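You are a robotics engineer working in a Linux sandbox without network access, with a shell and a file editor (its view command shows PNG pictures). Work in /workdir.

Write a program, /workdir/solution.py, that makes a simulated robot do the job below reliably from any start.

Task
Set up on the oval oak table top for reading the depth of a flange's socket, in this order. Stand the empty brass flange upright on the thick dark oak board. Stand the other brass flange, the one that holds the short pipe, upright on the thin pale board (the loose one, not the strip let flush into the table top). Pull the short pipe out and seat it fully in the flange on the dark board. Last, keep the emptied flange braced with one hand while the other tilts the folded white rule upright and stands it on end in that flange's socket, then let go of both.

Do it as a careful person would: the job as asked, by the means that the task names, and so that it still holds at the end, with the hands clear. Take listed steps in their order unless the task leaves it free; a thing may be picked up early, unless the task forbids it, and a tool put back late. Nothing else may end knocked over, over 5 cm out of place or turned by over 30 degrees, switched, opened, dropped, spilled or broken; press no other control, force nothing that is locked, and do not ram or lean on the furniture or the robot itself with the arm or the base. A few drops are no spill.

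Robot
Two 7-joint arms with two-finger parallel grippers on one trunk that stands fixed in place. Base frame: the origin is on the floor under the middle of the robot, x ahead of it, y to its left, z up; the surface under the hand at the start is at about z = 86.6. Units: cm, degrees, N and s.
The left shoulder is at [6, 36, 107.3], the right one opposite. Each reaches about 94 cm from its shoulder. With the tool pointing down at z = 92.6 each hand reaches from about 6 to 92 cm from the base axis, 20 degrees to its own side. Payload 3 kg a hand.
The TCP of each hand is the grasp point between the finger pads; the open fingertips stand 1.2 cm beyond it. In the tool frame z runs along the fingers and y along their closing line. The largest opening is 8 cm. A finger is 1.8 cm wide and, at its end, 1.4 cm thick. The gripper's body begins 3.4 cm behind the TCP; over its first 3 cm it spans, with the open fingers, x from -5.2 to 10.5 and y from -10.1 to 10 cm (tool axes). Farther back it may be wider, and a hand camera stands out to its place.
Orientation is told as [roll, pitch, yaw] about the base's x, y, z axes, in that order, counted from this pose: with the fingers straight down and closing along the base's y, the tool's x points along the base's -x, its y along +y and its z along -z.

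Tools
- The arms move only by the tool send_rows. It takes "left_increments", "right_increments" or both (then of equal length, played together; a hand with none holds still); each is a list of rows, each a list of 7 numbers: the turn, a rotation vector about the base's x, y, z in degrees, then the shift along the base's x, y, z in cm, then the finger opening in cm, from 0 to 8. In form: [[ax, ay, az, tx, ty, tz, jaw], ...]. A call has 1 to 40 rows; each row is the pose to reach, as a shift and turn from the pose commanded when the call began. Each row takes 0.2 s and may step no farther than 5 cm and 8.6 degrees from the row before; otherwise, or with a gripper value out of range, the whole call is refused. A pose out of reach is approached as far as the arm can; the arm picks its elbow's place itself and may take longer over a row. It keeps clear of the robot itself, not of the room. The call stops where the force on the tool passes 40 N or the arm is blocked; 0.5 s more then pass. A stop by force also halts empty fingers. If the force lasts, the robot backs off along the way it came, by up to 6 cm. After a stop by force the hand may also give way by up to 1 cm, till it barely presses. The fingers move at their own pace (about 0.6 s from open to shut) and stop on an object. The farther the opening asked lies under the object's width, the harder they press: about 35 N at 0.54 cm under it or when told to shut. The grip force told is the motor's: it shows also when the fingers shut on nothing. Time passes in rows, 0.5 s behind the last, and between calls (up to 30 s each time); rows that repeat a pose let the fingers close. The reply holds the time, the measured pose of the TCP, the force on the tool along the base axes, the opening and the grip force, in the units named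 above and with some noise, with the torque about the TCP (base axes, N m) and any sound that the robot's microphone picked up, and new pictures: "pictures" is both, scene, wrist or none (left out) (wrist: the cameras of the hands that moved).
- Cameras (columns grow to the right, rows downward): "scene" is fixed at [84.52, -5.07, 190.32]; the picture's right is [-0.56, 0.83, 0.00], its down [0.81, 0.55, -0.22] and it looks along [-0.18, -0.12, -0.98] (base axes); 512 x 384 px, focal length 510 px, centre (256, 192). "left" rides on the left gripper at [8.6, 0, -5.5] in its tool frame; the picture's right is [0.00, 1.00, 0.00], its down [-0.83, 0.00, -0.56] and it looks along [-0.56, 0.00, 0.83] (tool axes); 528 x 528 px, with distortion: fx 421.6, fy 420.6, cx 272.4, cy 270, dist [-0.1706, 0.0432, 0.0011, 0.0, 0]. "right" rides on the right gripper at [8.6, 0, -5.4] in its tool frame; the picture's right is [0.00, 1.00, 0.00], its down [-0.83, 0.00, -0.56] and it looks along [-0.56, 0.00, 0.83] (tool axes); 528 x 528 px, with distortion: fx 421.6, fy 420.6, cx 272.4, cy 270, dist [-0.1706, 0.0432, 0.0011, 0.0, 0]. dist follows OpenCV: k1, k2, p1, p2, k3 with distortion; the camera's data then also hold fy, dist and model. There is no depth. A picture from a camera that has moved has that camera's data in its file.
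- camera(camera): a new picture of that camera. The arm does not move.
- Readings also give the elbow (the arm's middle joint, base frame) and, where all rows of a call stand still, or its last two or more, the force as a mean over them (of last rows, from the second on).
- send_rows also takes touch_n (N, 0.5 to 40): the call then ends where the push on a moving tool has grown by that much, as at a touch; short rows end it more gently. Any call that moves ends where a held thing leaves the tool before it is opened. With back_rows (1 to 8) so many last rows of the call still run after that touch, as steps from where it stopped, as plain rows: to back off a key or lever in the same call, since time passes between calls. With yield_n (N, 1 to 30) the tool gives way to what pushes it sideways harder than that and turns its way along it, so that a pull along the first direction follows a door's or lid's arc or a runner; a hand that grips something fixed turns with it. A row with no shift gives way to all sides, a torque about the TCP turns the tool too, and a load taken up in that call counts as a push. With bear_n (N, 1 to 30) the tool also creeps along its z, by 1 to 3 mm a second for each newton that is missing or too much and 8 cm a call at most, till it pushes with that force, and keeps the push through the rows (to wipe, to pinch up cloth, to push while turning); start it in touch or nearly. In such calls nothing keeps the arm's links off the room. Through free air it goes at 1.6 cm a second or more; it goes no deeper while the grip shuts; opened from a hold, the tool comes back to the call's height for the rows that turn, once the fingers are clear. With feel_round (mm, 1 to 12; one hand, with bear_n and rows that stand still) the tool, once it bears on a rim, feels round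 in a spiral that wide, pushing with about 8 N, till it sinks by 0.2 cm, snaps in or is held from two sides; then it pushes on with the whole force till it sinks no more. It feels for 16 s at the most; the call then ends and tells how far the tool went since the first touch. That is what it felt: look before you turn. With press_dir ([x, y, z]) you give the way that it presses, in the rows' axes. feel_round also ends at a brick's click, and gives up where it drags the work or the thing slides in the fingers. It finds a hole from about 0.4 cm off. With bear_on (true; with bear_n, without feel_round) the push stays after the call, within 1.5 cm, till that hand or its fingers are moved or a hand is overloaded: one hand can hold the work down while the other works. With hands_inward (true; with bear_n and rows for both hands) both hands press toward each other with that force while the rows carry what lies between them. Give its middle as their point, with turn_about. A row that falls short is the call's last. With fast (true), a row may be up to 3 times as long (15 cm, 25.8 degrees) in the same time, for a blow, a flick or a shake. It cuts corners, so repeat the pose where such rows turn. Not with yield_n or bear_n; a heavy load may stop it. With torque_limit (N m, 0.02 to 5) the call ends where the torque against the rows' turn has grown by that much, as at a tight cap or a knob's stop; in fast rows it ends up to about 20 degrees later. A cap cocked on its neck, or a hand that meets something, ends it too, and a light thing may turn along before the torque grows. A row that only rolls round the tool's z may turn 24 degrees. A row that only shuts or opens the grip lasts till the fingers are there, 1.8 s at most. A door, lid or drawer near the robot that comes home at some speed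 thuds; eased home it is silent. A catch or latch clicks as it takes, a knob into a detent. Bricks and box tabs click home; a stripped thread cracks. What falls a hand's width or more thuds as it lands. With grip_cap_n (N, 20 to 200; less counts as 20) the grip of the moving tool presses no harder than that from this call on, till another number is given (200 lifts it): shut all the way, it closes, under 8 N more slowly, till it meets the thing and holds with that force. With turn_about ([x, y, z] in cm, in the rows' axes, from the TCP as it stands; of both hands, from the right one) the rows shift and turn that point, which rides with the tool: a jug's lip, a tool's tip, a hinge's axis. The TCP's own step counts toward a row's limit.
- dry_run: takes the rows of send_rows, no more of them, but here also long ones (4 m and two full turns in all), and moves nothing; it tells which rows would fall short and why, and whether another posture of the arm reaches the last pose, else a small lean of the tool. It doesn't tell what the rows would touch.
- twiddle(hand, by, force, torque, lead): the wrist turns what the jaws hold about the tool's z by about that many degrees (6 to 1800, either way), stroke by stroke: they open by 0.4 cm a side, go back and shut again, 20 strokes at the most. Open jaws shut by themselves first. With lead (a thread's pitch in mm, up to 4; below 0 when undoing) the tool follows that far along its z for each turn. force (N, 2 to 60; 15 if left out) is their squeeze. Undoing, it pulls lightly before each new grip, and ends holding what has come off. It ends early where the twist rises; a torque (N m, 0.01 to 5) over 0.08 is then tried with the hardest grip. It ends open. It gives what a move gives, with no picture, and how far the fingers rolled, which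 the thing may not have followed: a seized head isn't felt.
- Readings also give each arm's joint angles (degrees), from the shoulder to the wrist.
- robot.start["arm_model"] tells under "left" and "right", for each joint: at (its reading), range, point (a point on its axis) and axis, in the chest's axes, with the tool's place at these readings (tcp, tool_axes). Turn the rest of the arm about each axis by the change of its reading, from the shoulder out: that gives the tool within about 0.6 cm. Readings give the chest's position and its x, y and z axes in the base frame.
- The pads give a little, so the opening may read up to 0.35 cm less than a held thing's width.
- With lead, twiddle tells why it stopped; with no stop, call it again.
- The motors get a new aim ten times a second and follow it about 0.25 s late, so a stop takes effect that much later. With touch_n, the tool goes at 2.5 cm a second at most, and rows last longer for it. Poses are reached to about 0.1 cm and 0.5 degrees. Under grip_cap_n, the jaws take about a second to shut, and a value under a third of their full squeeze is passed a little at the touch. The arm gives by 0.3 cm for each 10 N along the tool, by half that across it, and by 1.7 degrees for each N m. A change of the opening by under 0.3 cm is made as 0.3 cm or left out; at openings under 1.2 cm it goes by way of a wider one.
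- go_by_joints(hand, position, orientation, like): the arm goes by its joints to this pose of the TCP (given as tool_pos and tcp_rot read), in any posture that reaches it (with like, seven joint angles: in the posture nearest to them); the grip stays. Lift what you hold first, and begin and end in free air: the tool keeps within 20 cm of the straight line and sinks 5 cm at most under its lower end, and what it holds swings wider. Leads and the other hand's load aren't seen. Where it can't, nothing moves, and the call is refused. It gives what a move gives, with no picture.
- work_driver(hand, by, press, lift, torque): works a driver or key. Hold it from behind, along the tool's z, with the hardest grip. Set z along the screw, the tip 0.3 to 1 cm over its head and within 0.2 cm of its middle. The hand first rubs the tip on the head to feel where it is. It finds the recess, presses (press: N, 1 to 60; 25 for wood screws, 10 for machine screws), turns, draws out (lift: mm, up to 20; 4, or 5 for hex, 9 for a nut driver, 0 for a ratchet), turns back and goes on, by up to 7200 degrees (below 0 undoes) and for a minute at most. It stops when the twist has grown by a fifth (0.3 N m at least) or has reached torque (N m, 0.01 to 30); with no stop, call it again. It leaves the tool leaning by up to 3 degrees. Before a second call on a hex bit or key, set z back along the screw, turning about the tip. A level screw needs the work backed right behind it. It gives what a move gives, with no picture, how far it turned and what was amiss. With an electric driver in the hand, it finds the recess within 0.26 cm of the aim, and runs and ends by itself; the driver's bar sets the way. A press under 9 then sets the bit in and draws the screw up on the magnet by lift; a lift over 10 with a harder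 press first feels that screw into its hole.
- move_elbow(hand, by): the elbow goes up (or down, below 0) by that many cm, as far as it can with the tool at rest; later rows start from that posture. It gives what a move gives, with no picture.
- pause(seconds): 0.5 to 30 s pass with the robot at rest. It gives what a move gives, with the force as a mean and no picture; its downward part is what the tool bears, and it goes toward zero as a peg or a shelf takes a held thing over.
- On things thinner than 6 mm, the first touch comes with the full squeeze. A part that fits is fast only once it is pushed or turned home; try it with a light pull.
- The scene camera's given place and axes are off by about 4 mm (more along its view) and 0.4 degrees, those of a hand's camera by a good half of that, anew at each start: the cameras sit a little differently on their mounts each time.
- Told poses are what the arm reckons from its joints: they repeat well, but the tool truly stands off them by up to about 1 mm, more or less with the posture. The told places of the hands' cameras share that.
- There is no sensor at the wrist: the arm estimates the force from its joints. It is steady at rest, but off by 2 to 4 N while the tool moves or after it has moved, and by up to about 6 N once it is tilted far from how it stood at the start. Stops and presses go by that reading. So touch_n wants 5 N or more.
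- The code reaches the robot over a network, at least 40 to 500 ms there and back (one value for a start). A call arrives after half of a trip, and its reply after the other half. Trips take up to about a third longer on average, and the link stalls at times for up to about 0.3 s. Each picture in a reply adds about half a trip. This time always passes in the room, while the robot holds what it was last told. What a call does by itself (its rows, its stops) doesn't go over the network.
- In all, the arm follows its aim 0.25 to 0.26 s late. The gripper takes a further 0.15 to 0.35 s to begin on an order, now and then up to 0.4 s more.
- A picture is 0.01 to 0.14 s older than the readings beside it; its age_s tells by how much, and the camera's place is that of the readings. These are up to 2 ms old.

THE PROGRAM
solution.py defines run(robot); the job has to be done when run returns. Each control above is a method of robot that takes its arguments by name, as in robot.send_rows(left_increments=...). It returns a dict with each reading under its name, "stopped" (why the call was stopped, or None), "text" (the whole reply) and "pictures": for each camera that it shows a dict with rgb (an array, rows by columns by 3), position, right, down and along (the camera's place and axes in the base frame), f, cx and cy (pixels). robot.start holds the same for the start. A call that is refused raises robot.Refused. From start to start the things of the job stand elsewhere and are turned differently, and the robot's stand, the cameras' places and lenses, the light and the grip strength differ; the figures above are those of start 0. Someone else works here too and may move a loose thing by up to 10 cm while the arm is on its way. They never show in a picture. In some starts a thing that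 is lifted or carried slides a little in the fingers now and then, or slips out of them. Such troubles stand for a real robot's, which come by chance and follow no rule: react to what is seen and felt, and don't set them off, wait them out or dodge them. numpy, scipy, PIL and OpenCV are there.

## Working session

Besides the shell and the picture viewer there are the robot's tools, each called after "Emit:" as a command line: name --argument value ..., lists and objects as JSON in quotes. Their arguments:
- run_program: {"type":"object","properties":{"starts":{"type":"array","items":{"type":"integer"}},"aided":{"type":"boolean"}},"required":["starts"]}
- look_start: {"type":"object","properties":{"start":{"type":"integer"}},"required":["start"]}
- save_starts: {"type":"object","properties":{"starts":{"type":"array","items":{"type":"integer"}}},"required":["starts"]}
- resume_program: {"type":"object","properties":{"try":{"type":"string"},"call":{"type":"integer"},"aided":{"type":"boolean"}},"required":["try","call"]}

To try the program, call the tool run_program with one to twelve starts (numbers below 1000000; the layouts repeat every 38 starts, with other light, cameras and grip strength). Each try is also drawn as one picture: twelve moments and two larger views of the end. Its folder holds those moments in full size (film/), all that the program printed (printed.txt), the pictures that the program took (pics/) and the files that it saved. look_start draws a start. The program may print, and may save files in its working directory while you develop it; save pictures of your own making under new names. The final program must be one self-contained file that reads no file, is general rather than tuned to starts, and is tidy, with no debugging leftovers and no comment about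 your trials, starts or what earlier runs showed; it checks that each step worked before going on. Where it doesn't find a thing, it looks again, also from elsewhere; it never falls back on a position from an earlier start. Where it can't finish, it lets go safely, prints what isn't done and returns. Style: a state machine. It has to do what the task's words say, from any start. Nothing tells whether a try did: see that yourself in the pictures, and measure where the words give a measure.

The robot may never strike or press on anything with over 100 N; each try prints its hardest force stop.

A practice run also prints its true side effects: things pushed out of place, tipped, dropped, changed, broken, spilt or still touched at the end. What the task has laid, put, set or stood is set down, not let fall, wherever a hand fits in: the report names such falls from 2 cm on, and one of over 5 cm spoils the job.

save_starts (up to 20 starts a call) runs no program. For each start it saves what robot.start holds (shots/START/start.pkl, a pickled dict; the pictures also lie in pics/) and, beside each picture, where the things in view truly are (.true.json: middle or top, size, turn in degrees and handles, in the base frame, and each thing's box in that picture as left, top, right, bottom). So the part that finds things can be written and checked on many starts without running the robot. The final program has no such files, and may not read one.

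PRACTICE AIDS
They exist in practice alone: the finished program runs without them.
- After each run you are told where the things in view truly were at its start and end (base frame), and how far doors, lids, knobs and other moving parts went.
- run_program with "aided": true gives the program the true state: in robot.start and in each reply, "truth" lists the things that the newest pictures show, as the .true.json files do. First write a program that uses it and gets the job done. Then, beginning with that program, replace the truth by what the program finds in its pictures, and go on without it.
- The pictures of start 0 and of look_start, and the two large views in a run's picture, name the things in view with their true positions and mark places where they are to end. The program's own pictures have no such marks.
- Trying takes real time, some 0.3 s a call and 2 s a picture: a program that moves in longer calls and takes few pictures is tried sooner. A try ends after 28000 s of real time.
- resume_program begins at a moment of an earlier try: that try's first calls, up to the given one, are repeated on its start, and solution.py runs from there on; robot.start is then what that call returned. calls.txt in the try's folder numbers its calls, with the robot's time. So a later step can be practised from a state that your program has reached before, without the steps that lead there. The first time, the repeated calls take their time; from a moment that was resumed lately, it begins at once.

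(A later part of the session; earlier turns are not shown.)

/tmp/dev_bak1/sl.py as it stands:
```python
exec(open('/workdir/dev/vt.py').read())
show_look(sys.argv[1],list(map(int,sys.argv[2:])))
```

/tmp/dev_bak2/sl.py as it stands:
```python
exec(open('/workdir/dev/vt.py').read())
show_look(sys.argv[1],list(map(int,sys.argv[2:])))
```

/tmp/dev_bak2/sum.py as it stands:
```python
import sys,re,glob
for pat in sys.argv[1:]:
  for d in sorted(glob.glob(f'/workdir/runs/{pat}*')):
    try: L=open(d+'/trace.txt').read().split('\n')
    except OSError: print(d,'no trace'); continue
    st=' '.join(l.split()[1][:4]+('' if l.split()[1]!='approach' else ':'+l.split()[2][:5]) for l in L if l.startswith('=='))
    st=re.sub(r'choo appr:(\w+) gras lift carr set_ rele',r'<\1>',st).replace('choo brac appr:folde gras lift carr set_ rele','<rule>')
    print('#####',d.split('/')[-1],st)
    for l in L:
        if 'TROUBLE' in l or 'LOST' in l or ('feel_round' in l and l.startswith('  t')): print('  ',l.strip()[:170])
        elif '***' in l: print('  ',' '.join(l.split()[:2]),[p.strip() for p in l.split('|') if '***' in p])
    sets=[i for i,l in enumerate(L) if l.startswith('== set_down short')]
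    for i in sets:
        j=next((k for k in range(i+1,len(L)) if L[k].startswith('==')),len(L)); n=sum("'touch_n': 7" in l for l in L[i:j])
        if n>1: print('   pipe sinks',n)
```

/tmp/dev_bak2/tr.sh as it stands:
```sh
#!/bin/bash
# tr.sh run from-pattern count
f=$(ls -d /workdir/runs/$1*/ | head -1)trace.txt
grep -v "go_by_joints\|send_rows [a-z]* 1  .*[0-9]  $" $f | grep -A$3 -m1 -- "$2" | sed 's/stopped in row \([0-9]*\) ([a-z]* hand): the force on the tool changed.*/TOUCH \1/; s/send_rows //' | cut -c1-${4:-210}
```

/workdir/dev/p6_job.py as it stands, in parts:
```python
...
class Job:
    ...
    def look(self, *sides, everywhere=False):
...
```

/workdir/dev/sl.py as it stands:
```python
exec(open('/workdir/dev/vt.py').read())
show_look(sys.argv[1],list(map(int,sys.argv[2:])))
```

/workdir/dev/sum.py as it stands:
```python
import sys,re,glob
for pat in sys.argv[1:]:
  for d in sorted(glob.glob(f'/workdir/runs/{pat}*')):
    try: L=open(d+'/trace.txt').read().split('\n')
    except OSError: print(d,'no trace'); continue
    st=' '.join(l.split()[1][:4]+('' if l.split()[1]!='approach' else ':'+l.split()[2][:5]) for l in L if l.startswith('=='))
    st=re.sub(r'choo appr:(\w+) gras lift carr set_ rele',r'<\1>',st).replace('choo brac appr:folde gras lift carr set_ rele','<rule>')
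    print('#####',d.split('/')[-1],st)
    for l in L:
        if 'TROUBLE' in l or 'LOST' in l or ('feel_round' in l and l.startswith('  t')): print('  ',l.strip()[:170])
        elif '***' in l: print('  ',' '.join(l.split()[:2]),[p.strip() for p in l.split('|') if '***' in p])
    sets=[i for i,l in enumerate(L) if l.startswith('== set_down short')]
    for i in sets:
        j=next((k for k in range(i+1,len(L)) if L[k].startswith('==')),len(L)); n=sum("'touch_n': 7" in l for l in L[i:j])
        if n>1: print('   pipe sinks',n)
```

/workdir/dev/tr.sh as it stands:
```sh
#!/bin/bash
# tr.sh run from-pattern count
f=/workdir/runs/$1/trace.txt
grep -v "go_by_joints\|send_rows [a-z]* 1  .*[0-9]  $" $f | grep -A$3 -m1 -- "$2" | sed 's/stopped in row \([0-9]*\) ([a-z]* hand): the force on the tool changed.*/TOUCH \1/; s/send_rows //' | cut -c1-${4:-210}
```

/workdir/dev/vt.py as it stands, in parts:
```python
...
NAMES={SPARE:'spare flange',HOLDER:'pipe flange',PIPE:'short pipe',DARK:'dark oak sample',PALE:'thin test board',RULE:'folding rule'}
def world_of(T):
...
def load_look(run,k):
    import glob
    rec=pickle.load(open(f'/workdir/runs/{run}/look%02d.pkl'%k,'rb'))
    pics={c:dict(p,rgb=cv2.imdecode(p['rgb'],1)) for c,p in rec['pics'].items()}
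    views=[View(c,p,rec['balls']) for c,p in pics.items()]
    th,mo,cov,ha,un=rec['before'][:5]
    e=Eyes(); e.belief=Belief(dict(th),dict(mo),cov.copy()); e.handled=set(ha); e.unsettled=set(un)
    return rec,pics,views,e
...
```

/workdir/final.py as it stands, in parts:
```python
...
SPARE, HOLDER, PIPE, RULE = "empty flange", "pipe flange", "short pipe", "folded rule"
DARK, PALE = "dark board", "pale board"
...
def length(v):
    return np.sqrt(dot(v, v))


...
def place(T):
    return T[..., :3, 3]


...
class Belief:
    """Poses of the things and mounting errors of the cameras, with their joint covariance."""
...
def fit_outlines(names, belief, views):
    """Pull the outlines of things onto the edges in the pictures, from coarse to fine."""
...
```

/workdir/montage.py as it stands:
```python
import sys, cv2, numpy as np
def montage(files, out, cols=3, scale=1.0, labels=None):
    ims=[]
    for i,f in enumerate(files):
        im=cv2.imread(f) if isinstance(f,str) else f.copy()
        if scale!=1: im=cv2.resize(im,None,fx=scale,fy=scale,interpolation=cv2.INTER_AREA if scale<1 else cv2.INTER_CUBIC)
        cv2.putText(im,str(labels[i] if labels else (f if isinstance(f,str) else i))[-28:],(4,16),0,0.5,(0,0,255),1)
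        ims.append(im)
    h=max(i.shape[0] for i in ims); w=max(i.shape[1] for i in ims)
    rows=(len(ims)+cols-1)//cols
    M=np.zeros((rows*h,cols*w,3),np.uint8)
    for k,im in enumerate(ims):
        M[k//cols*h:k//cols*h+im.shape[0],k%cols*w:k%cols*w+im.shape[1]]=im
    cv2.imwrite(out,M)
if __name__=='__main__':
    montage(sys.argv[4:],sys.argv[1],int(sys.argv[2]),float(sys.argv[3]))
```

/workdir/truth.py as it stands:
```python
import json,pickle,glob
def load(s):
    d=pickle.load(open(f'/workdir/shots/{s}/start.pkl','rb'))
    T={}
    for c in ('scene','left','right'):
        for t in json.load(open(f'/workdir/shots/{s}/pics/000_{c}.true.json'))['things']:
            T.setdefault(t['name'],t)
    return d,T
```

```bash
cd /workdir; python3 dev/sum.py 011 | cut -c1-260 | awk '/#####/{n=0} {if(n++<9)print}'; dev/tr.sh 011_start8 "== carry folded" 32 250
```

```text
##### 011_start0 surv <empty> <pipe> <short> <rule> surv choo fini
##### 011_start11 surv <empty> <pipe> <short> <rule> surv choo fini
##### 011_start12 surv <empty> <pipe> <short> <rule> surv choo fini
##### 011_start13 surv <empty> <pipe> <short> <rule> surv choo fini
##### 011_start14 surv <empty> <pipe> <short> <rule> surv choo fini
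##### 011_start15 surv <empty> <pipe> <short> <rule> surv choo fini
##### 011_start16 surv <empty> <pipe> <short> <rule> surv choo fini
##### 011_start25 surv choo appr:empty gras lift put_ rele <empty> <pipe> <short> <rule> surv choo fini
   pipe sinks 2
##### 011_start5 surv <empty> <pipe> <short> <rule> surv choo fini
##### 011_start6 surv choo appr:empty gras reco surv choo appr:empty gras lift carr reco surv <empty> <pipe> <short> <rule> surv choo fini
   !! TROUBLE the empty flange is not where it was
   !! TROUBLE the right hand stopped in row 5 (right hand): the held thing left the tool; the commanded pose is now the measured one
##### 011_start8 surv <empty> <pipe> <short> <rule> surv choo brac appr:folde gras lift carr set_ put_ rele surv choo brac appr:folde gras lift carr set_ put_ rele surv <rule> surv <rule> surv <rule> surv <rule> surv choo fini
   look 22 ['rule 18/20 e1.09 *** (0.02 0.09 -1.09 tilt 0.1/90)']
   look 23 ['rule 21/23 e1.17 *** (-0.04 0.16 -1.16 tilt 0.2/90)']
   look 24 ['rule 14/16 e1.15 *** (-0.03 0.16 -1.14 tilt 0.2/90)']
   look 25 ['rule 19/23 e1.03 *** (0.06 0.15 -1.01 tilt 0.3/90)']
   look 26 ['rule 20/22 e1.07 *** (-0.02 0.20 -1.05 tilt 0.5/90)']
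   look 27 ['rule 15/16 e1.08 *** (0.01 0.13 -1.07 tilt 0.1/91)']
   look 28 ['rule 20/23 e1.03 *** (-0.03 0.14 -1.03 tilt 0.1/91)']
   look 29 ['rule 18/22 e1.04 *** (-0.03 0.14 -1.03 tilt 0.1/91)']
##### 011_start9 surv <empty> <pipe> <short> <rule> surv choo fini
== carry folded rule right cpu 41
  t219.5 right 38  [60.86, -8.8, 113.45] F [1.3, -2.0, -5.0] w 1.68 35.1  
       truth folded rule [60.7, -8.4, 112.3] -29.0 90 [100.6, 124.1] in hand [0.9 0.  0.9]
     look 22 ['s', 'r', 'l']  | empty 14/17 e0.14 | hold 10/11 e0.14 (-0.01 0.14 -0.03 tilt 0.5/0) | dark 16/17 e0.10 | tube 14/14 e0.08 | pale 4/5 e0.16 | rule 18/20 e1.09 *** (0.02 0.09 -1.09 tilt 0.1/90)
== set_down folded rule right cpu 43
       truth folded rule [61.0, -8.6, 111.9] -31.0 90 [100.1, 123.6] in hand [ 0.8 -0.   0.8]
     look 23 ['s', 'r', 'l']  | empty 14/17 e0.16 | hold 10/11 e0.13 (-0.01 0.13 -0.03 tilt 0.5/0) | dark 16/17 e0.12 | tube 14/14 e0.10 | pale 4/5 e0.15 | rule 21/23 e1.17 *** (-0.04 0.16 -1.16 tilt 0.2/90)
       truth folded rule [61.0, -8.5, 111.5] -28.0 90 [99.8, 123.3] in hand [ 0.9 -0.   0.9]
  t233.8 right 24 {'touch_n': 7} [61.11, -8.96, 105.38] F [0.9, -1.5, -4.1] w 1.68 34.7  
       truth folded rule [61.0, -8.6, 104.3] -27.0 90 [92.5, 116.0] in hand [ 0.8 -0.   0.8]
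     look 24 ['s', 'r', 'l']  | empty 15/18 e0.17 | hold 19/20 e0.14 (-0.05 0.10 -0.08 tilt 0.6/0) | dark 17/18 e0.16 | tube 14/14 e0.11 | pale 2/5 e0.15 | rule 14/16 e1.15 *** (-0.03 0.16 -1.14 tilt 0.2/90)
  t239.8 right 11  [61.09, -8.97, 113.11] F [0.8, -0.5, -4.1] w 1.68 35.3  
       truth folded rule [60.9, -8.6, 112.0] -29.0 90 [100.2, 123.7] in hand [0.8 0.1 0.8]
     look 25 ['s', 'r', 'l']  | empty 14/17 e0.20 | hold 10/11 e0.14 (-0.03 0.11 -0.08 tilt 0.7/0) | dark 16/17 e0.18 | tube 14/14 e0.13 | pale 4/5 e0.16 | rule 19/23 e1.03 *** (0.06 0.15 -1.01 tilt 0.3/90)
     look 26 ['s', 'r', 'l']  | empty 14/17 e0.22 | hold 10/11 e0.15 (-0.02 0.12 -0.09 tilt 0.7/0) | dark 16/17 e0.20 | tube 14/14 e0.14 | pale 5/5 e0.18 | rule 20/22 e1.07 *** (-0.02 0.20 -1.05 tilt 0.5/90)
       truth folded rule [60.9, -8.6, 111.3] -84.0 91 [99.6, 123.1] in hand [ 0.9 -0.   0.9]
  t253.5 right 24 {'touch_n': 7} [61.13, -9.02, 105.37] F [1.0, -2.3, 0.6] w 1.68 34.7  
       truth folded rule [61.0, -8.6, 104.3] -85.0 91 [92.5, 116.0] in hand [ 0.8 -0.   0.8]
     look 27 ['s', 'r', 'l']  | empty 15/18 e0.22 | hold 19/20 e0.13 (-0.04 0.10 -0.08 tilt 0.7/0) | dark 17/18 e0.20 | tube 14/14 e0.14 | pale 3/5 e0.15 | rule 15/16 e1.08 *** (0.01 0.13 -1.07 tilt 0.1/91)
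  t259.8 right 10  [61.09, -9.01, 112.84] F [1.5, -1.1, -4.8] w 1.68 34.7  
       truth folded rule [61.0, -8.6, 111.7] -87.0 91 [100.0, 123.5] in hand [ 0.9 -0.   0.8]
     look 28 ['s', 'r', 'l']  | empty 14/17 e0.24 | hold 11/11 e0.14 (-0.03 0.10 -0.09 tilt 0.8/0) | dark 16/17 e0.22 | tube 14/14 e0.16 | pale 4/5 e0.16 | rule 20/23 e1.03 *** (-0.03 0.14 -1.03 tilt 0.1/91)
     look 29 ['s', 'r', 'l']  | empty 14/17 e0.26 | hold 11/11 e0.14 (-0.02 0.10 -0.10 tilt 0.8/0) | dark 16/17 e0.24 | tube 14/14 e0.17 | pale 4/5 e0.17 | rule 18/22 e1.04 *** (-0.03 0.14 -1.03 tilt 0.1/91)
       truth folded rule [61.0, -8.6, 111.3] -25.0 90 [99.5, 123.0] in hand [ 0.8 -0.   0.8]
  t274.0 right 24 {'touch_n': 7} [61.07, -8.99, 105.38] F [0.1, -1.0, -0.1] w 1.68 35.0  
       truth folded rule [60.9, -8.6, 104.3] -24.0 90 [92.5, 116.0] in hand [0.8 0.  0.8]
     look 30 ['s', 'r', 'l']  | empty 15/18 e0.25 | hold 20/20 e0.15 (-0.06 0.10 -0.10 tilt 0.8/0) | dark 17/18 e0.23 | tube 14/14 e0.17 | pale 2/5 e0.15 | rule 15/16 e1.03 *** (0.04 0.13 -1.02 tilt 0.4/90)
  t280.1 right 10  [61.13, -8.99, 112.73] F [1.0, -0.6, -4.9] w 1.68 35.4  
       truth folded rule [61.0, -8.6, 111.6] -27.0 90 [99.8, 123.4] in hand [ 0.9 -0.   0.8]
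     look 31 ['s', 'r', 'l']  | empty 14/17 e0.27 | hold 11/11 e0.15 (-0.05 0.10 -0.10 tilt 0.8/0) | dark 16/17 e0.25 | tube 14/14 e0.18 | pale 4/5 e0.16 | rule 19/23 e0.99 *** (0.01 0.14 -0.98 tilt 0.4/90)
       truth folded rule [60.9, -8.7, 111.7] -86.0 91 [99.9, 123.4] in hand [0.8 0.  0.8]
     look 32 ['s', 'r', 'l']  | empty 14/17 e0.30 | hold 11/11 e0.16 (-0.04 0.11 -0.11 tilt 0.8/0) | dark 16/17 e0.29 | tube 14/14 e0.21 | pale 5/5 e0.19 | rule 20/22 e0.91 *** (0.05 0.18 -0.89 tilt 0.1/91)
       truth folded rule [61.0, -8.6, 111.3] -87.0 91 [99.5, 123.0] in hand [0.9 0.  0.8]
```

```bash
cd /workdir; grep "look 1[5-9] \|look 2[01] \|look 0 " runs/011_start8/trace.txt | sed 's/|.*| rule/rule/' ; python3 dev/sl.py 011_start8 21 22; grep -c . runs/011_start8/trace.txt; tail -22 runs/011_start8/trace.txt | grep "look\|again" | sed 's/|.*| rule/rule/'
```

```text
     look 0 ['s', 'r', 'l']  rule 66/83 e0.13
     look 15 ['s', 'r']  rule 17/25 e0.16
     look 16 ['s', 'r']  rule 16/25 e0.18
     look 17 ['s', 'l']  rule 41/55 e0.10 (-0.03 0.10 -0.00 tilt 90.0/0)
     look 18 ['s', 'l']  rule 35/49 e0.12 (-0.04 0.11 -0.01 tilt 90.0/0)
     look 19 ['s', 'r']  rule 23/30 e0.13 (-0.02 0.13 -0.01 tilt 90.0/0)
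     look 20 ['s', 'r']  rule 10/16 e0.13 (-0.02 0.13 -0.02 tilt 90.0/0)
     look 21 ['s', 'r']  rule 12/13 e0.11 (-0.03 0.09 -0.06 tilt 90.0/0)
740
       again folded rule found  0.1s
     look 117 ['s', 'r']  rule 17/18 e0.59 (0.03 0.06 0.58 tilt 0.4/90)
     look 118 ['s', 'r', 'l']  rule 34/39 e0.63 (0.10 0.09 0.61 tilt 0.2/90)
```

View /workdir/view/look.png

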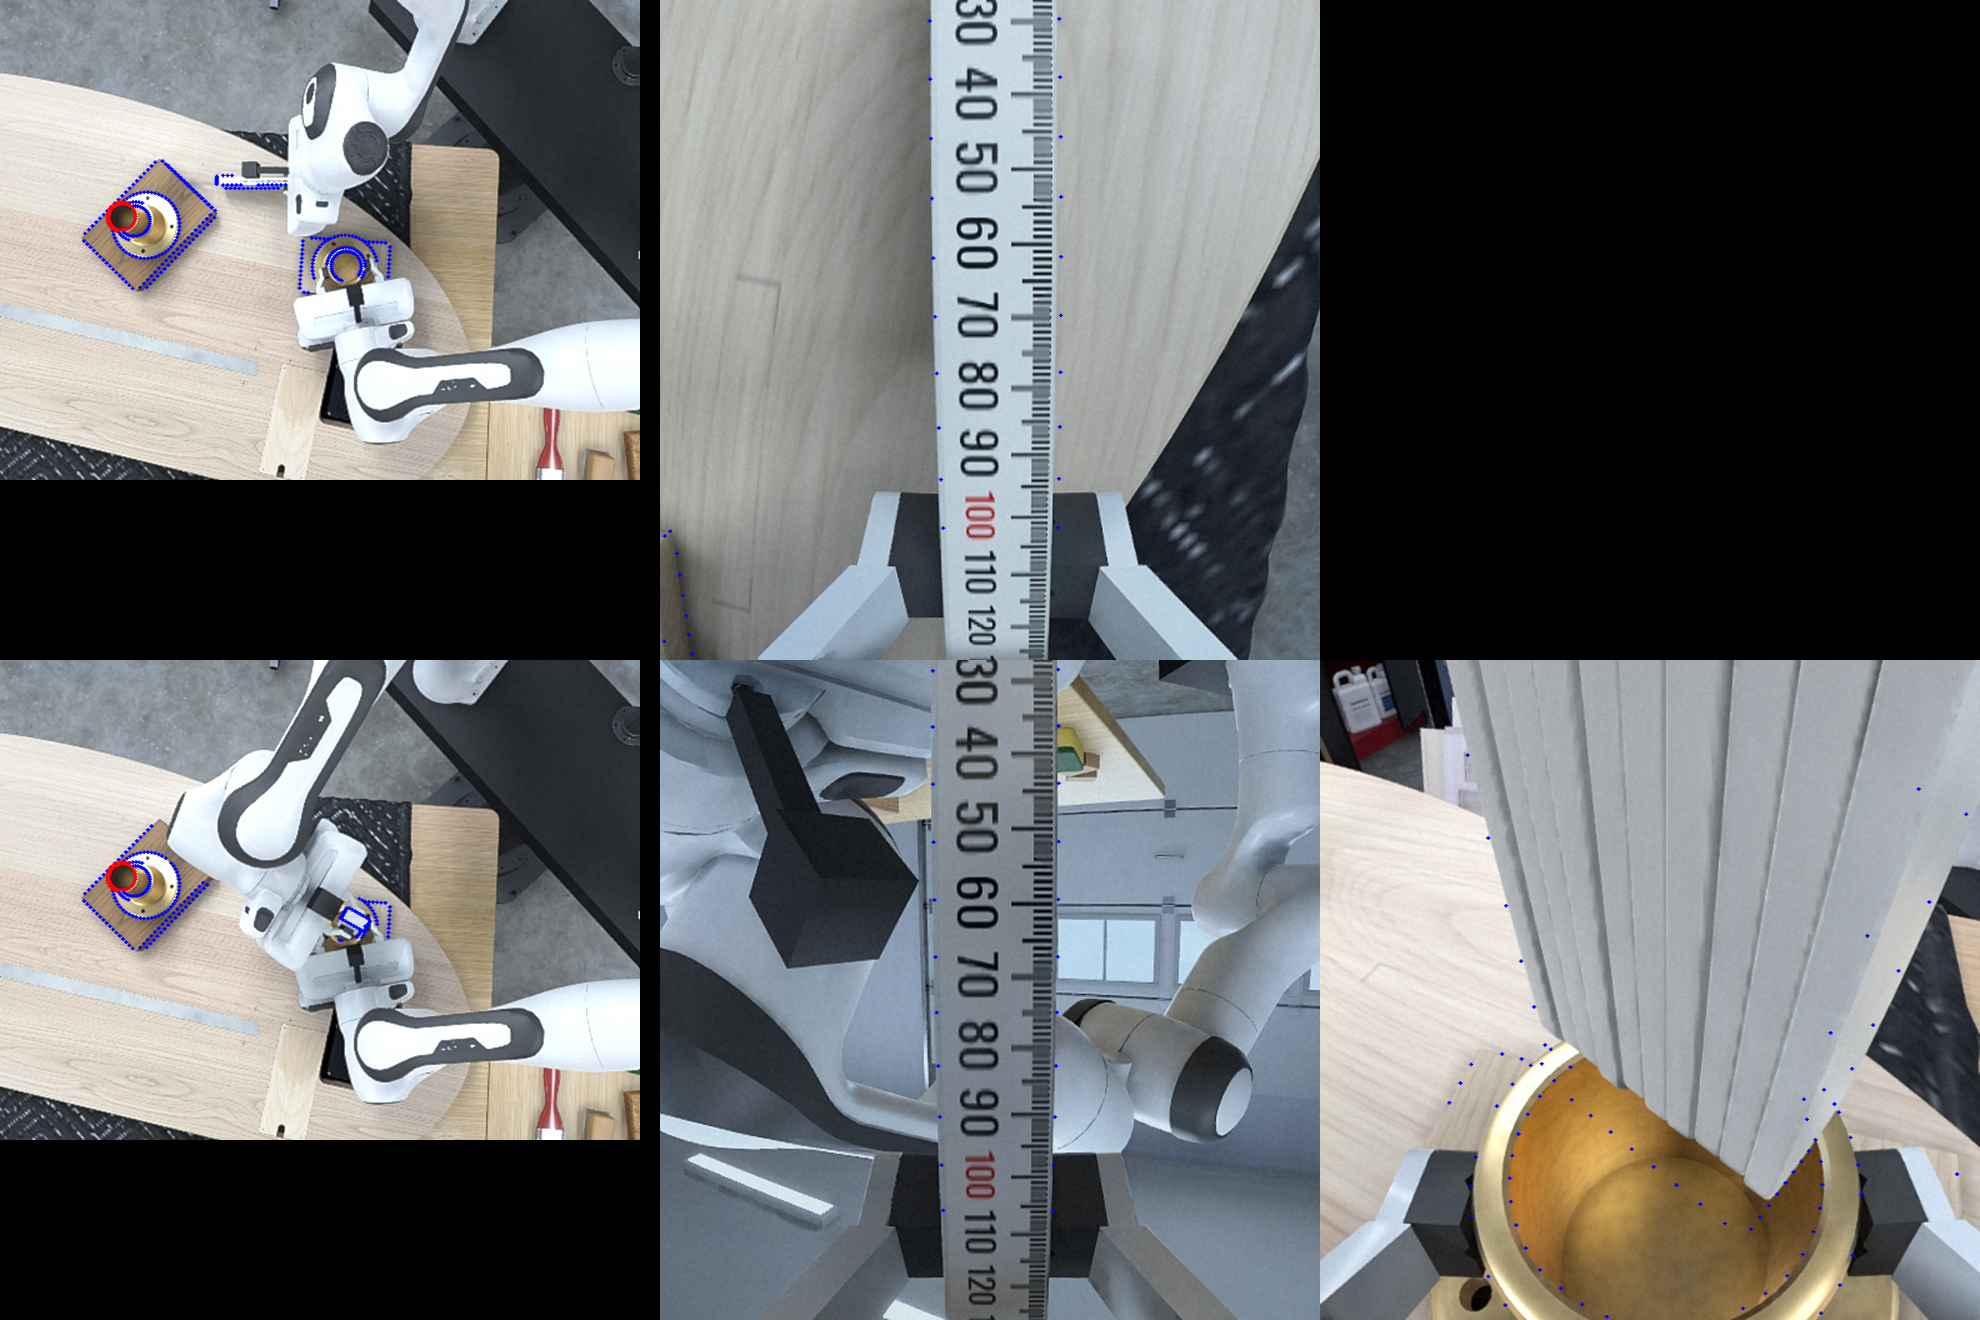

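```bash
cd /workdir; cat > dev/hy.py <<'E'
"""hy.py run k: hypotheses of a look with a held thing"""
exec(open('/workdir/dev/vt.py').read())
rec,pics,views,e=load_look(sys.argv[1],int(sys.argv[2])); name=rec['name']
old=best_fit
def best_fit(names,options,views,best=None):
    if name in names and len(names)<3:
        for b,h in options[:12]:
            f=fit_outlines(names,b,views); tr=np.array(rec['truth'][NAMES[name]]['centre'])+[0,0,.04]
            per=[(v.camera[0],''.join('1' if m else '.' for m in fit_outlines(names,Belief(f.belief.things,f.belief.mounts,f.belief.covariance*1e-3),[v]).matches)) for v in views]
            print('h',h,'from',place(b.things[name])-tr,'to',place(f.belief.things[name])-tr,'merit %.1f'%f.merit,per)
    return old(names,options,views,best)
e.look(views,rec['hand'],rec['tool'],rec['held'],rec['state']=='survey')
E
python3 dev/hy.py 011_start8 22; dev/tr.sh 011_start25 "== grasp empty" 22 200; dev/tr.sh 011_start6 "== lift empty" 22 200
```

```text
h 0 from [ 0.05 -0.07  0.07] to [0.02 0.05 0.06] merit 4.4 [('s', '11111111'), ('r', '1..1'), ('l', '..11111')]
h 3.0 from [ 0.05 -0.07  0.07] to [0.  0.1 0.2] merit 6.0 [('s', '111111111'), ('r', '111.'), ('l', '..11111')]
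h 3.3 from [ 0.05 -0.07 -0.53] to [ 0.01  0.1  -0.47] merit 7.0 [('s', '111111111'), ('r', '.11111'), ('l', '.11111')]
h 3.6 from [ 0.05 -0.07 -1.13] to [ 0.02  0.09 -1.09] merit 9.0 [('s', '11111111'), ('r', '111111'), ('l', '..1111')]
h 3.9 from [ 0.05 -0.07 -1.73] to [-0.    0.12 -1.72] merit 8.0 [('s', '11111111'), ('r', '1111'), ('l', '1...1111')]
h 4.2 from [ 0.05 -0.07 -2.33] to [ 0.01  0.11 -2.32] merit 4.5 [('s', '11111111'), ('r', '11.1'), ('l', '..1..1111')]
h 4.5 from [ 0.05 -0.07 -2.93] to [-0.01  0.13 -2.89] merit 5.5 [('s', '111111.1'), ('r', '.1..'), ('l', '.1.1.11.1')]
h 4 from [0.02 0.02 0.11] to [-0.07  0.31  0.23] merit 3.9 [('s', '.1.11111.1'), ('r', '11111'), ('l', '.1.')]
h 4 from [ 0.08 -0.15  0.04] to [ 0.12 -0.24  0.05] merit 3.4 [('s', '1111..11'), ('r', '11..'), ('l', '..1.111')]
h 5 from [ 0.06 -0.03 -5.93] to [ 0.02  0.14 -5.91] merit 2.3 [('s', '..1.11..'), ('r', '1111'), ('l', '.1111')]
h 5 from [ 0.06 -0.04 -3.93] to [ 0.    0.13 -3.91] merit 6.3 [('s', '111111..'), ('r', '1.1111'), ('l', '111')]
h 5 from [ 0.05 -0.05 -1.93] to [ 0.    0.12 -1.9 ] merit 6.0 [('s', '11111111'), ('r', '1.11'), ('l', '.....111')]
== grasp empty flange right cpu 15
  t37.8 right 25 {'touch_n': 12} [75.77, -15.58, 95.03] F [-2.7, 1.0, -2.0] w 7.99 0.1  
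     look 2 ['s', 'r']  | empty 27/31 e0.11 (-0.10 0.05 0.00 tilt 0.0/0) | hold 24/25 e0.08 | dark 32/36 e0.04 | tube 14/14 e0.10 | pale 15/15 e0.11 | rule 7/7 e0.06
  t42.5 right 2  [75.76, -15.56, 95.03] F [-2.8, 1.4, -1.8] w 6.55 23.0  
== lift empty flange right cpu 16
  t45.3 right 4  [75.77, -15.63, 97.59] F [-3.1, 1.2, -7.9] w 6.44 23.3  
       truth empty flange [76.7, -15.6, 93.7] -128.0 0 [90.4, 96.9] in hand [-3.2 -0.   2.5]
     look 3 ['s', 'r']  | empty 32/38 e0.05 (-0.04 -0.03 -0.02 tilt 0.8/0) | hold 26/28 e0.10 | dark 36/40 e0.02 | tube 14/14 e0.11 | pale 17/17 e0.11 | rule 7/7 e0.08
== put_back empty flange right cpu 17
  t49.3 right 2  [75.52, -15.54, 100.17] F [-2.5, 0.9, -9.1] w 6.44 23.1  
       truth empty flange [76.4, -15.6, 96.2] -128.0 1 [92.9, 99.6] in hand [-3.2  0.   2.5]
  t52.3 right 12 {'touch_n': 7} [75.48, -15.51, 97.55] F [-2.8, 0.4, -5.3] w 6.44 23.1 TOUCH 11
       truth empty flange [76.4, -15.5, 93.7] -128.0 0 [90.4, 96.9] in hand [-3.1 -0.   2.4]
== release empty flange right cpu 17
  t54.0 right 2  [75.49, -15.5, 97.57] F [-2.7, 0.4, -1.4] w 7.99 0.3  
  t57.0 right 10  [65.45, -15.52, 102.23] F [-2.5, -0.1, -2.0] w 7.99 0.1  
       again empty flange found  0.1s
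     look 4 ['s', 'r']  | empty 45/51 e0.09 (-0.06 0.06 -0.01 tilt 0.0/0) | hold 33/38 e0.12 | dark 40/45 e0.05 | tube 15/16 e0.14 | pale 29/30 e0.10 | rule 35/39 e0.12
  t61.1 right 6  [65.51, -15.52, 115.96] F [-1.7, 0.9, -2.1] w 7.99 0.1  
== choose empty flange right cpu 18
== approach empty flange right cpu 19
  t64.4 right 8  [65.72, -15.56, 99.54] F [-2.7, 1.0, -0.5] w 7.99 0.0  
     look 5 ['s', 'r']  | empty 45/51 e0.07 (-0.05 0.05 -0.01 tilt 0.0/0) | hold 31/34 e0.12 | dark 35/40 e0.03 | tube 15/15 e0.14 | pale 27/28 e0.09 | rule 28/32 e0.11
== lift empty flange right cpu 20
  t71.8 right 4  [80.25, -16.61, 97.03] F [-1.3, -0.5, -7.6] w 6.6 43.1  
       truth empty flange [80.3, -16.5, 96.2] -136.0 0 [92.9, 99.5] in hand [0.1 0.  0.8]
     look 6 ['s', 'r']  | empty 17/18 e0.10 (-0.01 -0.07 -0.07 tilt 0.3/0) | hold 20/21 e0.07 | dark 12/12 e0.24 | tube 14/14 e0.14 | pale 16/16 e0.18 | rule 5/5 e0.24
== carry empty flange right cpu 21
  t75.1 right 18  [79.98, -18.15, 100.89] F [-1.9, 1.1, -0.7] w 0.33 0.1 stopped in row 5 (right hand): the held thing left the tool; the commanded pose is now the measured one 
       truth empty flange [80.5, -16.6, 93.6] -136.0 0 [90.4, 96.9] in hand [0.4 0.4 7.5]
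!! TROUBLE the right hand stopped in row 5 (right hand): the held thing left the tool; the commanded pose is now the measured one
== recover empty flange right cpu 21
  t77.2 pause right 0  [79.98, -18.18, 100.88] F [-2.0, 0.8, -0.8] w 0.0 33.3  
  t81.2 right 17  [78.46, -20.59, 113.04] F [-1.7, -0.1, -1.1] w 0.0 32.8  
  t82.2 right 2  [78.5, -20.63, 116.0] F [-1.6, 0.4, -1.6] w 0.0 33.2  
  t84.0 right 2  [78.49, -20.63, 116.0] F [-1.7, 0.5, -1.4] w 7.98 0.1  
  t85.0 left 2  [56.01, 24.98, 123.98] F [1.0, 0.3, -0.1] w 8.01 0.0  
== survey empty flange right cpu 21
       again empty flange found  0.6s
     look 7 ['s', 'r', 'l']  | empty 67/71 e0.10 (0.01 -0.10 -0.01 tilt 0.0/0) | hold 49/54 e0.11 | dark 84/86 e0.24 | tube 32/33 e0.17 | pale 64/76 e0.16 | rule 75/83 e0.17
== choose empty flange right cpu 22
== approach empty flange right cpu 23
  t94.4 right 5  [78.48, -18.79, 105.18] F [-1.4, -0.8, -0.3] w 7.98 0.1  
     look 8 ['s', 'r']  | empty 39/44 e0.13 (-0.07 -0.11 -0.01 tilt 0.0/0) | hold 32/37 e0.09 | dark 8/8 e0.25 | tube 22/23 e0.16 | pale 21/21 e0.21 | rule 5/5 e0.25
== grasp empty flange right cpu 24
  t101.9 right 25 {'touch_n': 12} [80.32, -16.72, 94.51] F [-1.2, -1.5, -0.5] w 7.98 0.2  
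```

```bash
cd /workdir; cat > dev/slides.py <<'E'
import sys,re,glob,numpy as np
for pat in sys.argv[1:]:
  for d in sorted(glob.glob(f'/workdir/runs/{pat}*')):
    try: L=open(d+'/trace.txt').read().split('\n')
    except OSError: continue
    cur=None; out=[]; force=0
    for l in L:
        if l.startswith('=='):
            st=l.split()[1]; name=' '.join(l.split()[2:4])
            if st=='lift': cur=[]; out.append((name,cur))
            if st in('release','recover'): cur=None
        m=re.match(r'\s+truth (\w+ \w+) .*\] (\S+) (\S+) \[.*in hand \[(.*)\]',l)
        if m and cur is not None and m[1]==name: cur.append((st[:4],np.array(m[4].split(),float),m[3]))
        m=re.search(r' w \S+ (\S+)',l)
        if m and cur is not None: force=float(m[1])
    s=''
    for name,c in out:
        for a,b in zip(c,c[1:]):
            if np.linalg.norm(a[1]-b[1])>0.25: s+=' | %s %s %s->%s'%(name,b[0],a[1],b[1])
    if s: print(d.split('/')[-1],'grip',force,s)
E
python3 dev/slides.py 009 010 011 | cut -c1-400; python3 dev/hy.py 011_start25 3 | cut -c1-200;  dev/tr.sh 011_start25 "== choose pipe" 36 250 | sed 's/| hold[^|]*| dark[^|]*//; s/| pale.*//' | tail -26
```

```text
010_start33 grip 21.7  | folded rule carr [-0.9  0.1  0.8]->[-1.1 -0.1  0.8]
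011_start6 grip 43.5  | empty flange carr [0.1 0.  0.8]->[0.4 0.4 7.5]
h 0 from [-0.38 -0.03  2.48] to [-0.34 -0.03  2.47] merit -3.4 [('s', '1.111.....11..1.'), ('r', '.1..1....1111...')]
h 3.0 from [-0.38 -0.03  2.48] to [-0.25 -0.01  2.36] merit -1.4 [('s', '1..11......11.1.'), ('r', '.1.1.....11111..')]
h 3.3 from [-0.38 -0.03  1.88] to [-0.35 -0.01  1.7 ] merit 1.4 [('s', '1.1111....11.1.'), ('r', '.....11111111')]
h 3.6 from [-0.38 -0.03  1.28] to [-0.43 -0.03  1.12] merit -0.2 [('s', '1.1111....11.1.'), ('r', '..1..1..1.1')]
h 3.9 from [-0.38 -0.03  0.68] to [-0.23 -0.02  0.33] merit 6.7 [('s', '111111..1.11111.'), ('r', '.11.1...1111.1..11')]
h 4.2 from [-0.38 -0.03  0.08] to [-0.04 -0.03 -0.02] merit 14.9 [('s', '111111111.1.111111'), ('r', '.11.1.1.1111111111')]
h 4.5 from [-0.38 -0.03 -0.52] to [ 0.04 -0.03 -0.2 ] merit 13.9 [('s', '111111111.1.111111'), ('r', '.11.1.111111111..111')]
h 4 from [-0.5  -0.03  2.44] to [-0.73 -0.02  2.12] merit 2.0 [('s', '.11111...1.1.1.'), ('r', '....1...1.111.11')]
h 4 from [-0.26 -0.03  2.54] to [-0.47 -0.03  2.27] merit -2.3 [('s', '...111.1.......1.'), ('r', '..........1111.111')]
     look 17 ['s', 'r']  | empty 21/24 e0.17 (0.08 -0.11 -0.11 tilt 0.1/0) | tube 25/25 e0.11 (-0.07 -0.04 -0.06 tilt 0.4/0) 
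== carry short pipe right cpu 33
  t185.3 right 29  [95.33, -26.16, 113.0] F [-2.4, -0.5, -4.4] w 4.82 23.3  
       truth short pipe [95.8, -26.1, 109.1] -156.0 0 [103.2, 115.0] in hand [ 2.8 -0.1  2.8]
     look 18 ['s', 'r', 'l']  | empty 28/31 e0.16 (0.04 -0.12 -0.10 tilt 0.1/0) | tube 27/31 e0.04 (0.00 0.04 -0.01 tilt 0.1/0) 
== set_down short pipe right cpu 35
  t189.9 right 3  [95.3, -26.18, 111.36] F [-3.9, -1.7, -4.4] w 4.82 22.8  
       truth short pipe [95.7, -26.1, 107.5] -156.0 0 [101.6, 113.3] in hand [ 2.8 -0.   2.7]
     look 19 ['s', 'r']  | empty 13/15 e0.11 (0.04 -0.05 -0.09 tilt 0.1/0) | tube 18/20 e0.04 (-0.02 0.02 0.03 tilt 0.1/0) 
       truth short pipe [95.7, -26.1, 107.0] -156.0 0 [101.1, 112.9] in hand [ 2.8 -0.   2.8]
  t195.4 right 24 {'touch_n': 7} [95.18, -26.14, 110.37] F [-0.8, -0.4, -3.5] w 4.82 22.8 TOUCH 6
       truth short pipe [95.6, -26.0, 106.4] -156.0 1 [100.6, 112.3] in hand [2.8 0.  2.8]
     look 20 ['s', 'r', 'l']  | empty 28/32 e0.12 (0.01 -0.07 -0.09 tilt 0.1/0) | tube 31/33 e0.05 (0.01 -0.04 -0.04 tilt 0.4/1) 
  t199.6 right 2  [95.24, -26.16, 111.37] F [-0.9, -1.2, -4.8] w 4.82 22.9  
       truth short pipe [95.7, -26.0, 107.5] -156.0 0 [101.6, 113.3] in hand [2.7 0.  2.8]
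       truth short pipe [95.7, -26.1, 107.5] -156.0 1 [101.6, 113.4] in hand [ 2.8 -0.1  2.8]
     look 21 ['s', 'r', 'l']  | empty 29/32 e0.09 (-0.00 -0.05 -0.08 tilt 0.1/0) | tube 29/31 e0.04 (-0.03 0.03 -0.02 tilt 0.5/1) 
       truth short pipe [95.6, -26.0, 107.4] -156.0 0 [101.6, 113.3] in hand [ 2.8 -0.   2.8]
     look 22 ['s', 'r']  | empty 14/16 e0.10 (0.01 -0.04 -0.09 tilt 0.2/0) | tube 19/20 e0.03 (0.00 -0.01 -0.03 tilt 0.1/0) 
       truth short pipe [95.6, -26.0, 107.1] -156.0 0 [101.3, 113.0] in hand [2.8 0.  2.8]
  t212.4 right 24 {'touch_n': 7} [95.26, -26.16, 104.86] F [-1.4, -1.6, -3.4] w 4.82 22.9 TOUCH 23
       truth short pipe [95.7, -26.1, 101.0] -156.0 0 [95.1, 106.8] in hand [ 2.7 -0.1  2.7]
== release short pipe right cpu 40
  t214.0 right 2  [95.26, -26.15, 104.87] F [-1.8, -1.5, 0.0] w 7.52 0.0  
  t216.9 right 10  [86.92, -28.35, 111.66] F [-1.9, -1.0, -0.7] w 7.52 0.0  
       again short pipe found  0.1s
```

```bash
cd /workdir; cat > /tmp/l.py <<'E'
exec(open('/workdir/dev/vt.py').read())
for s in range(38):
    d,T=TR.load(s); W=world_of(T); sh=np.array(d['arm_model']['right']['point'][0])+d['chest position']
    f=lambda n:'%s %s d%.0f'%(n[:5],place(W[n])[:2].round(0),length((place(W[n])-sh)[:2]))
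    if length((place(W[SPARE])-sh)[:2])>75 or length((place(W[DARK])-sh)[:2])>85: print(s,f(SPARE),f(DARK),f(HOLDER),f(PALE),f(RULE))
print(sh,d['arm_model']['right']['range'])
E
python3 /tmp/l.py
```

```text
4 empty [ 94. -24.] d89 dark  [ 74. -39.] d69 pipe  [88.  0.] d89 pale  [64. -5.] d66 folde [ 61. -18.] d58
10 empty [ 76. -23.] d72 dark  [ 95. -33.] d89 pipe  [88. -7.] d86 pale  [ 64. -12.] d63 folde [ 67. -38.] d61
13 empty [ 91. -29.] d85 dark  [ 78. -45.] d73 pipe  [88. -7.] d86 pale  [ 64. -12.] d63 folde [ 65. -33.] d59
21 empty [ 91. -27.] d86 dark  [ 76. -40.] d70 pipe  [88.  0.] d89 pale  [64. -5.] d66 folde [ 68. -31.] d62
24 empty [ 88. -26.] d82 dark  [ 73. -42.] d67 pipe  [84. -4.] d85 pale  [61. -8.] d61 folde [ 60. -23.] d55
25 empty [ 76. -16.] d73 dark  [ 96. -26.] d90 pipe  [88.  0.] d89 pale  [64. -5.] d66 folde [ 68. -22.] d63
28 empty [ 77. -37.] d71 dark  [ 93. -25.] d88 pipe  [88.  0.] d89 pale  [64. -5.] d66 folde [ 60. -18.] d57
29 empty [ 81. -26.] d76 dark  [ 73. -44.] d67 pipe  [84. -4.] d84 pale  [61. -8.] d61 folde [ 57. -22.] d53
30 empty [ 76. -16.] d73 dark  [ 92. -29.] d87 pipe  [88.  0.] d89 pale  [64. -5.] d66 folde [ 61. -18.] d57
32 empty [ 76. -16.] d73 dark  [ 94. -28.] d88 pipe  [88.  0.] d89 pale  [64. -5.] d66 folde [ 62. -24.] d58
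36 empty [ 80. -19.] d76 dark  [ 84. -41.] d79 pipe  [91. -4.] d91 pale  [68. -8.] d68 folde [ 67. -22.] d63
37 empty [ 83. -22.] d78 dark  [ 76. -38.] d70 pipe  [88.  0.] d89 pale  [64. -5.] d66 folde [ 64. -18.] d60
[  6.02 -36.01 107.31] [[-164.0, 164.0], [-99.0, 99.0], [-164.0, 164.0], [6.0, 174.0], [-164.0, 164.0], [-33.0, 179.0], [-209.0, 119.0]]
```

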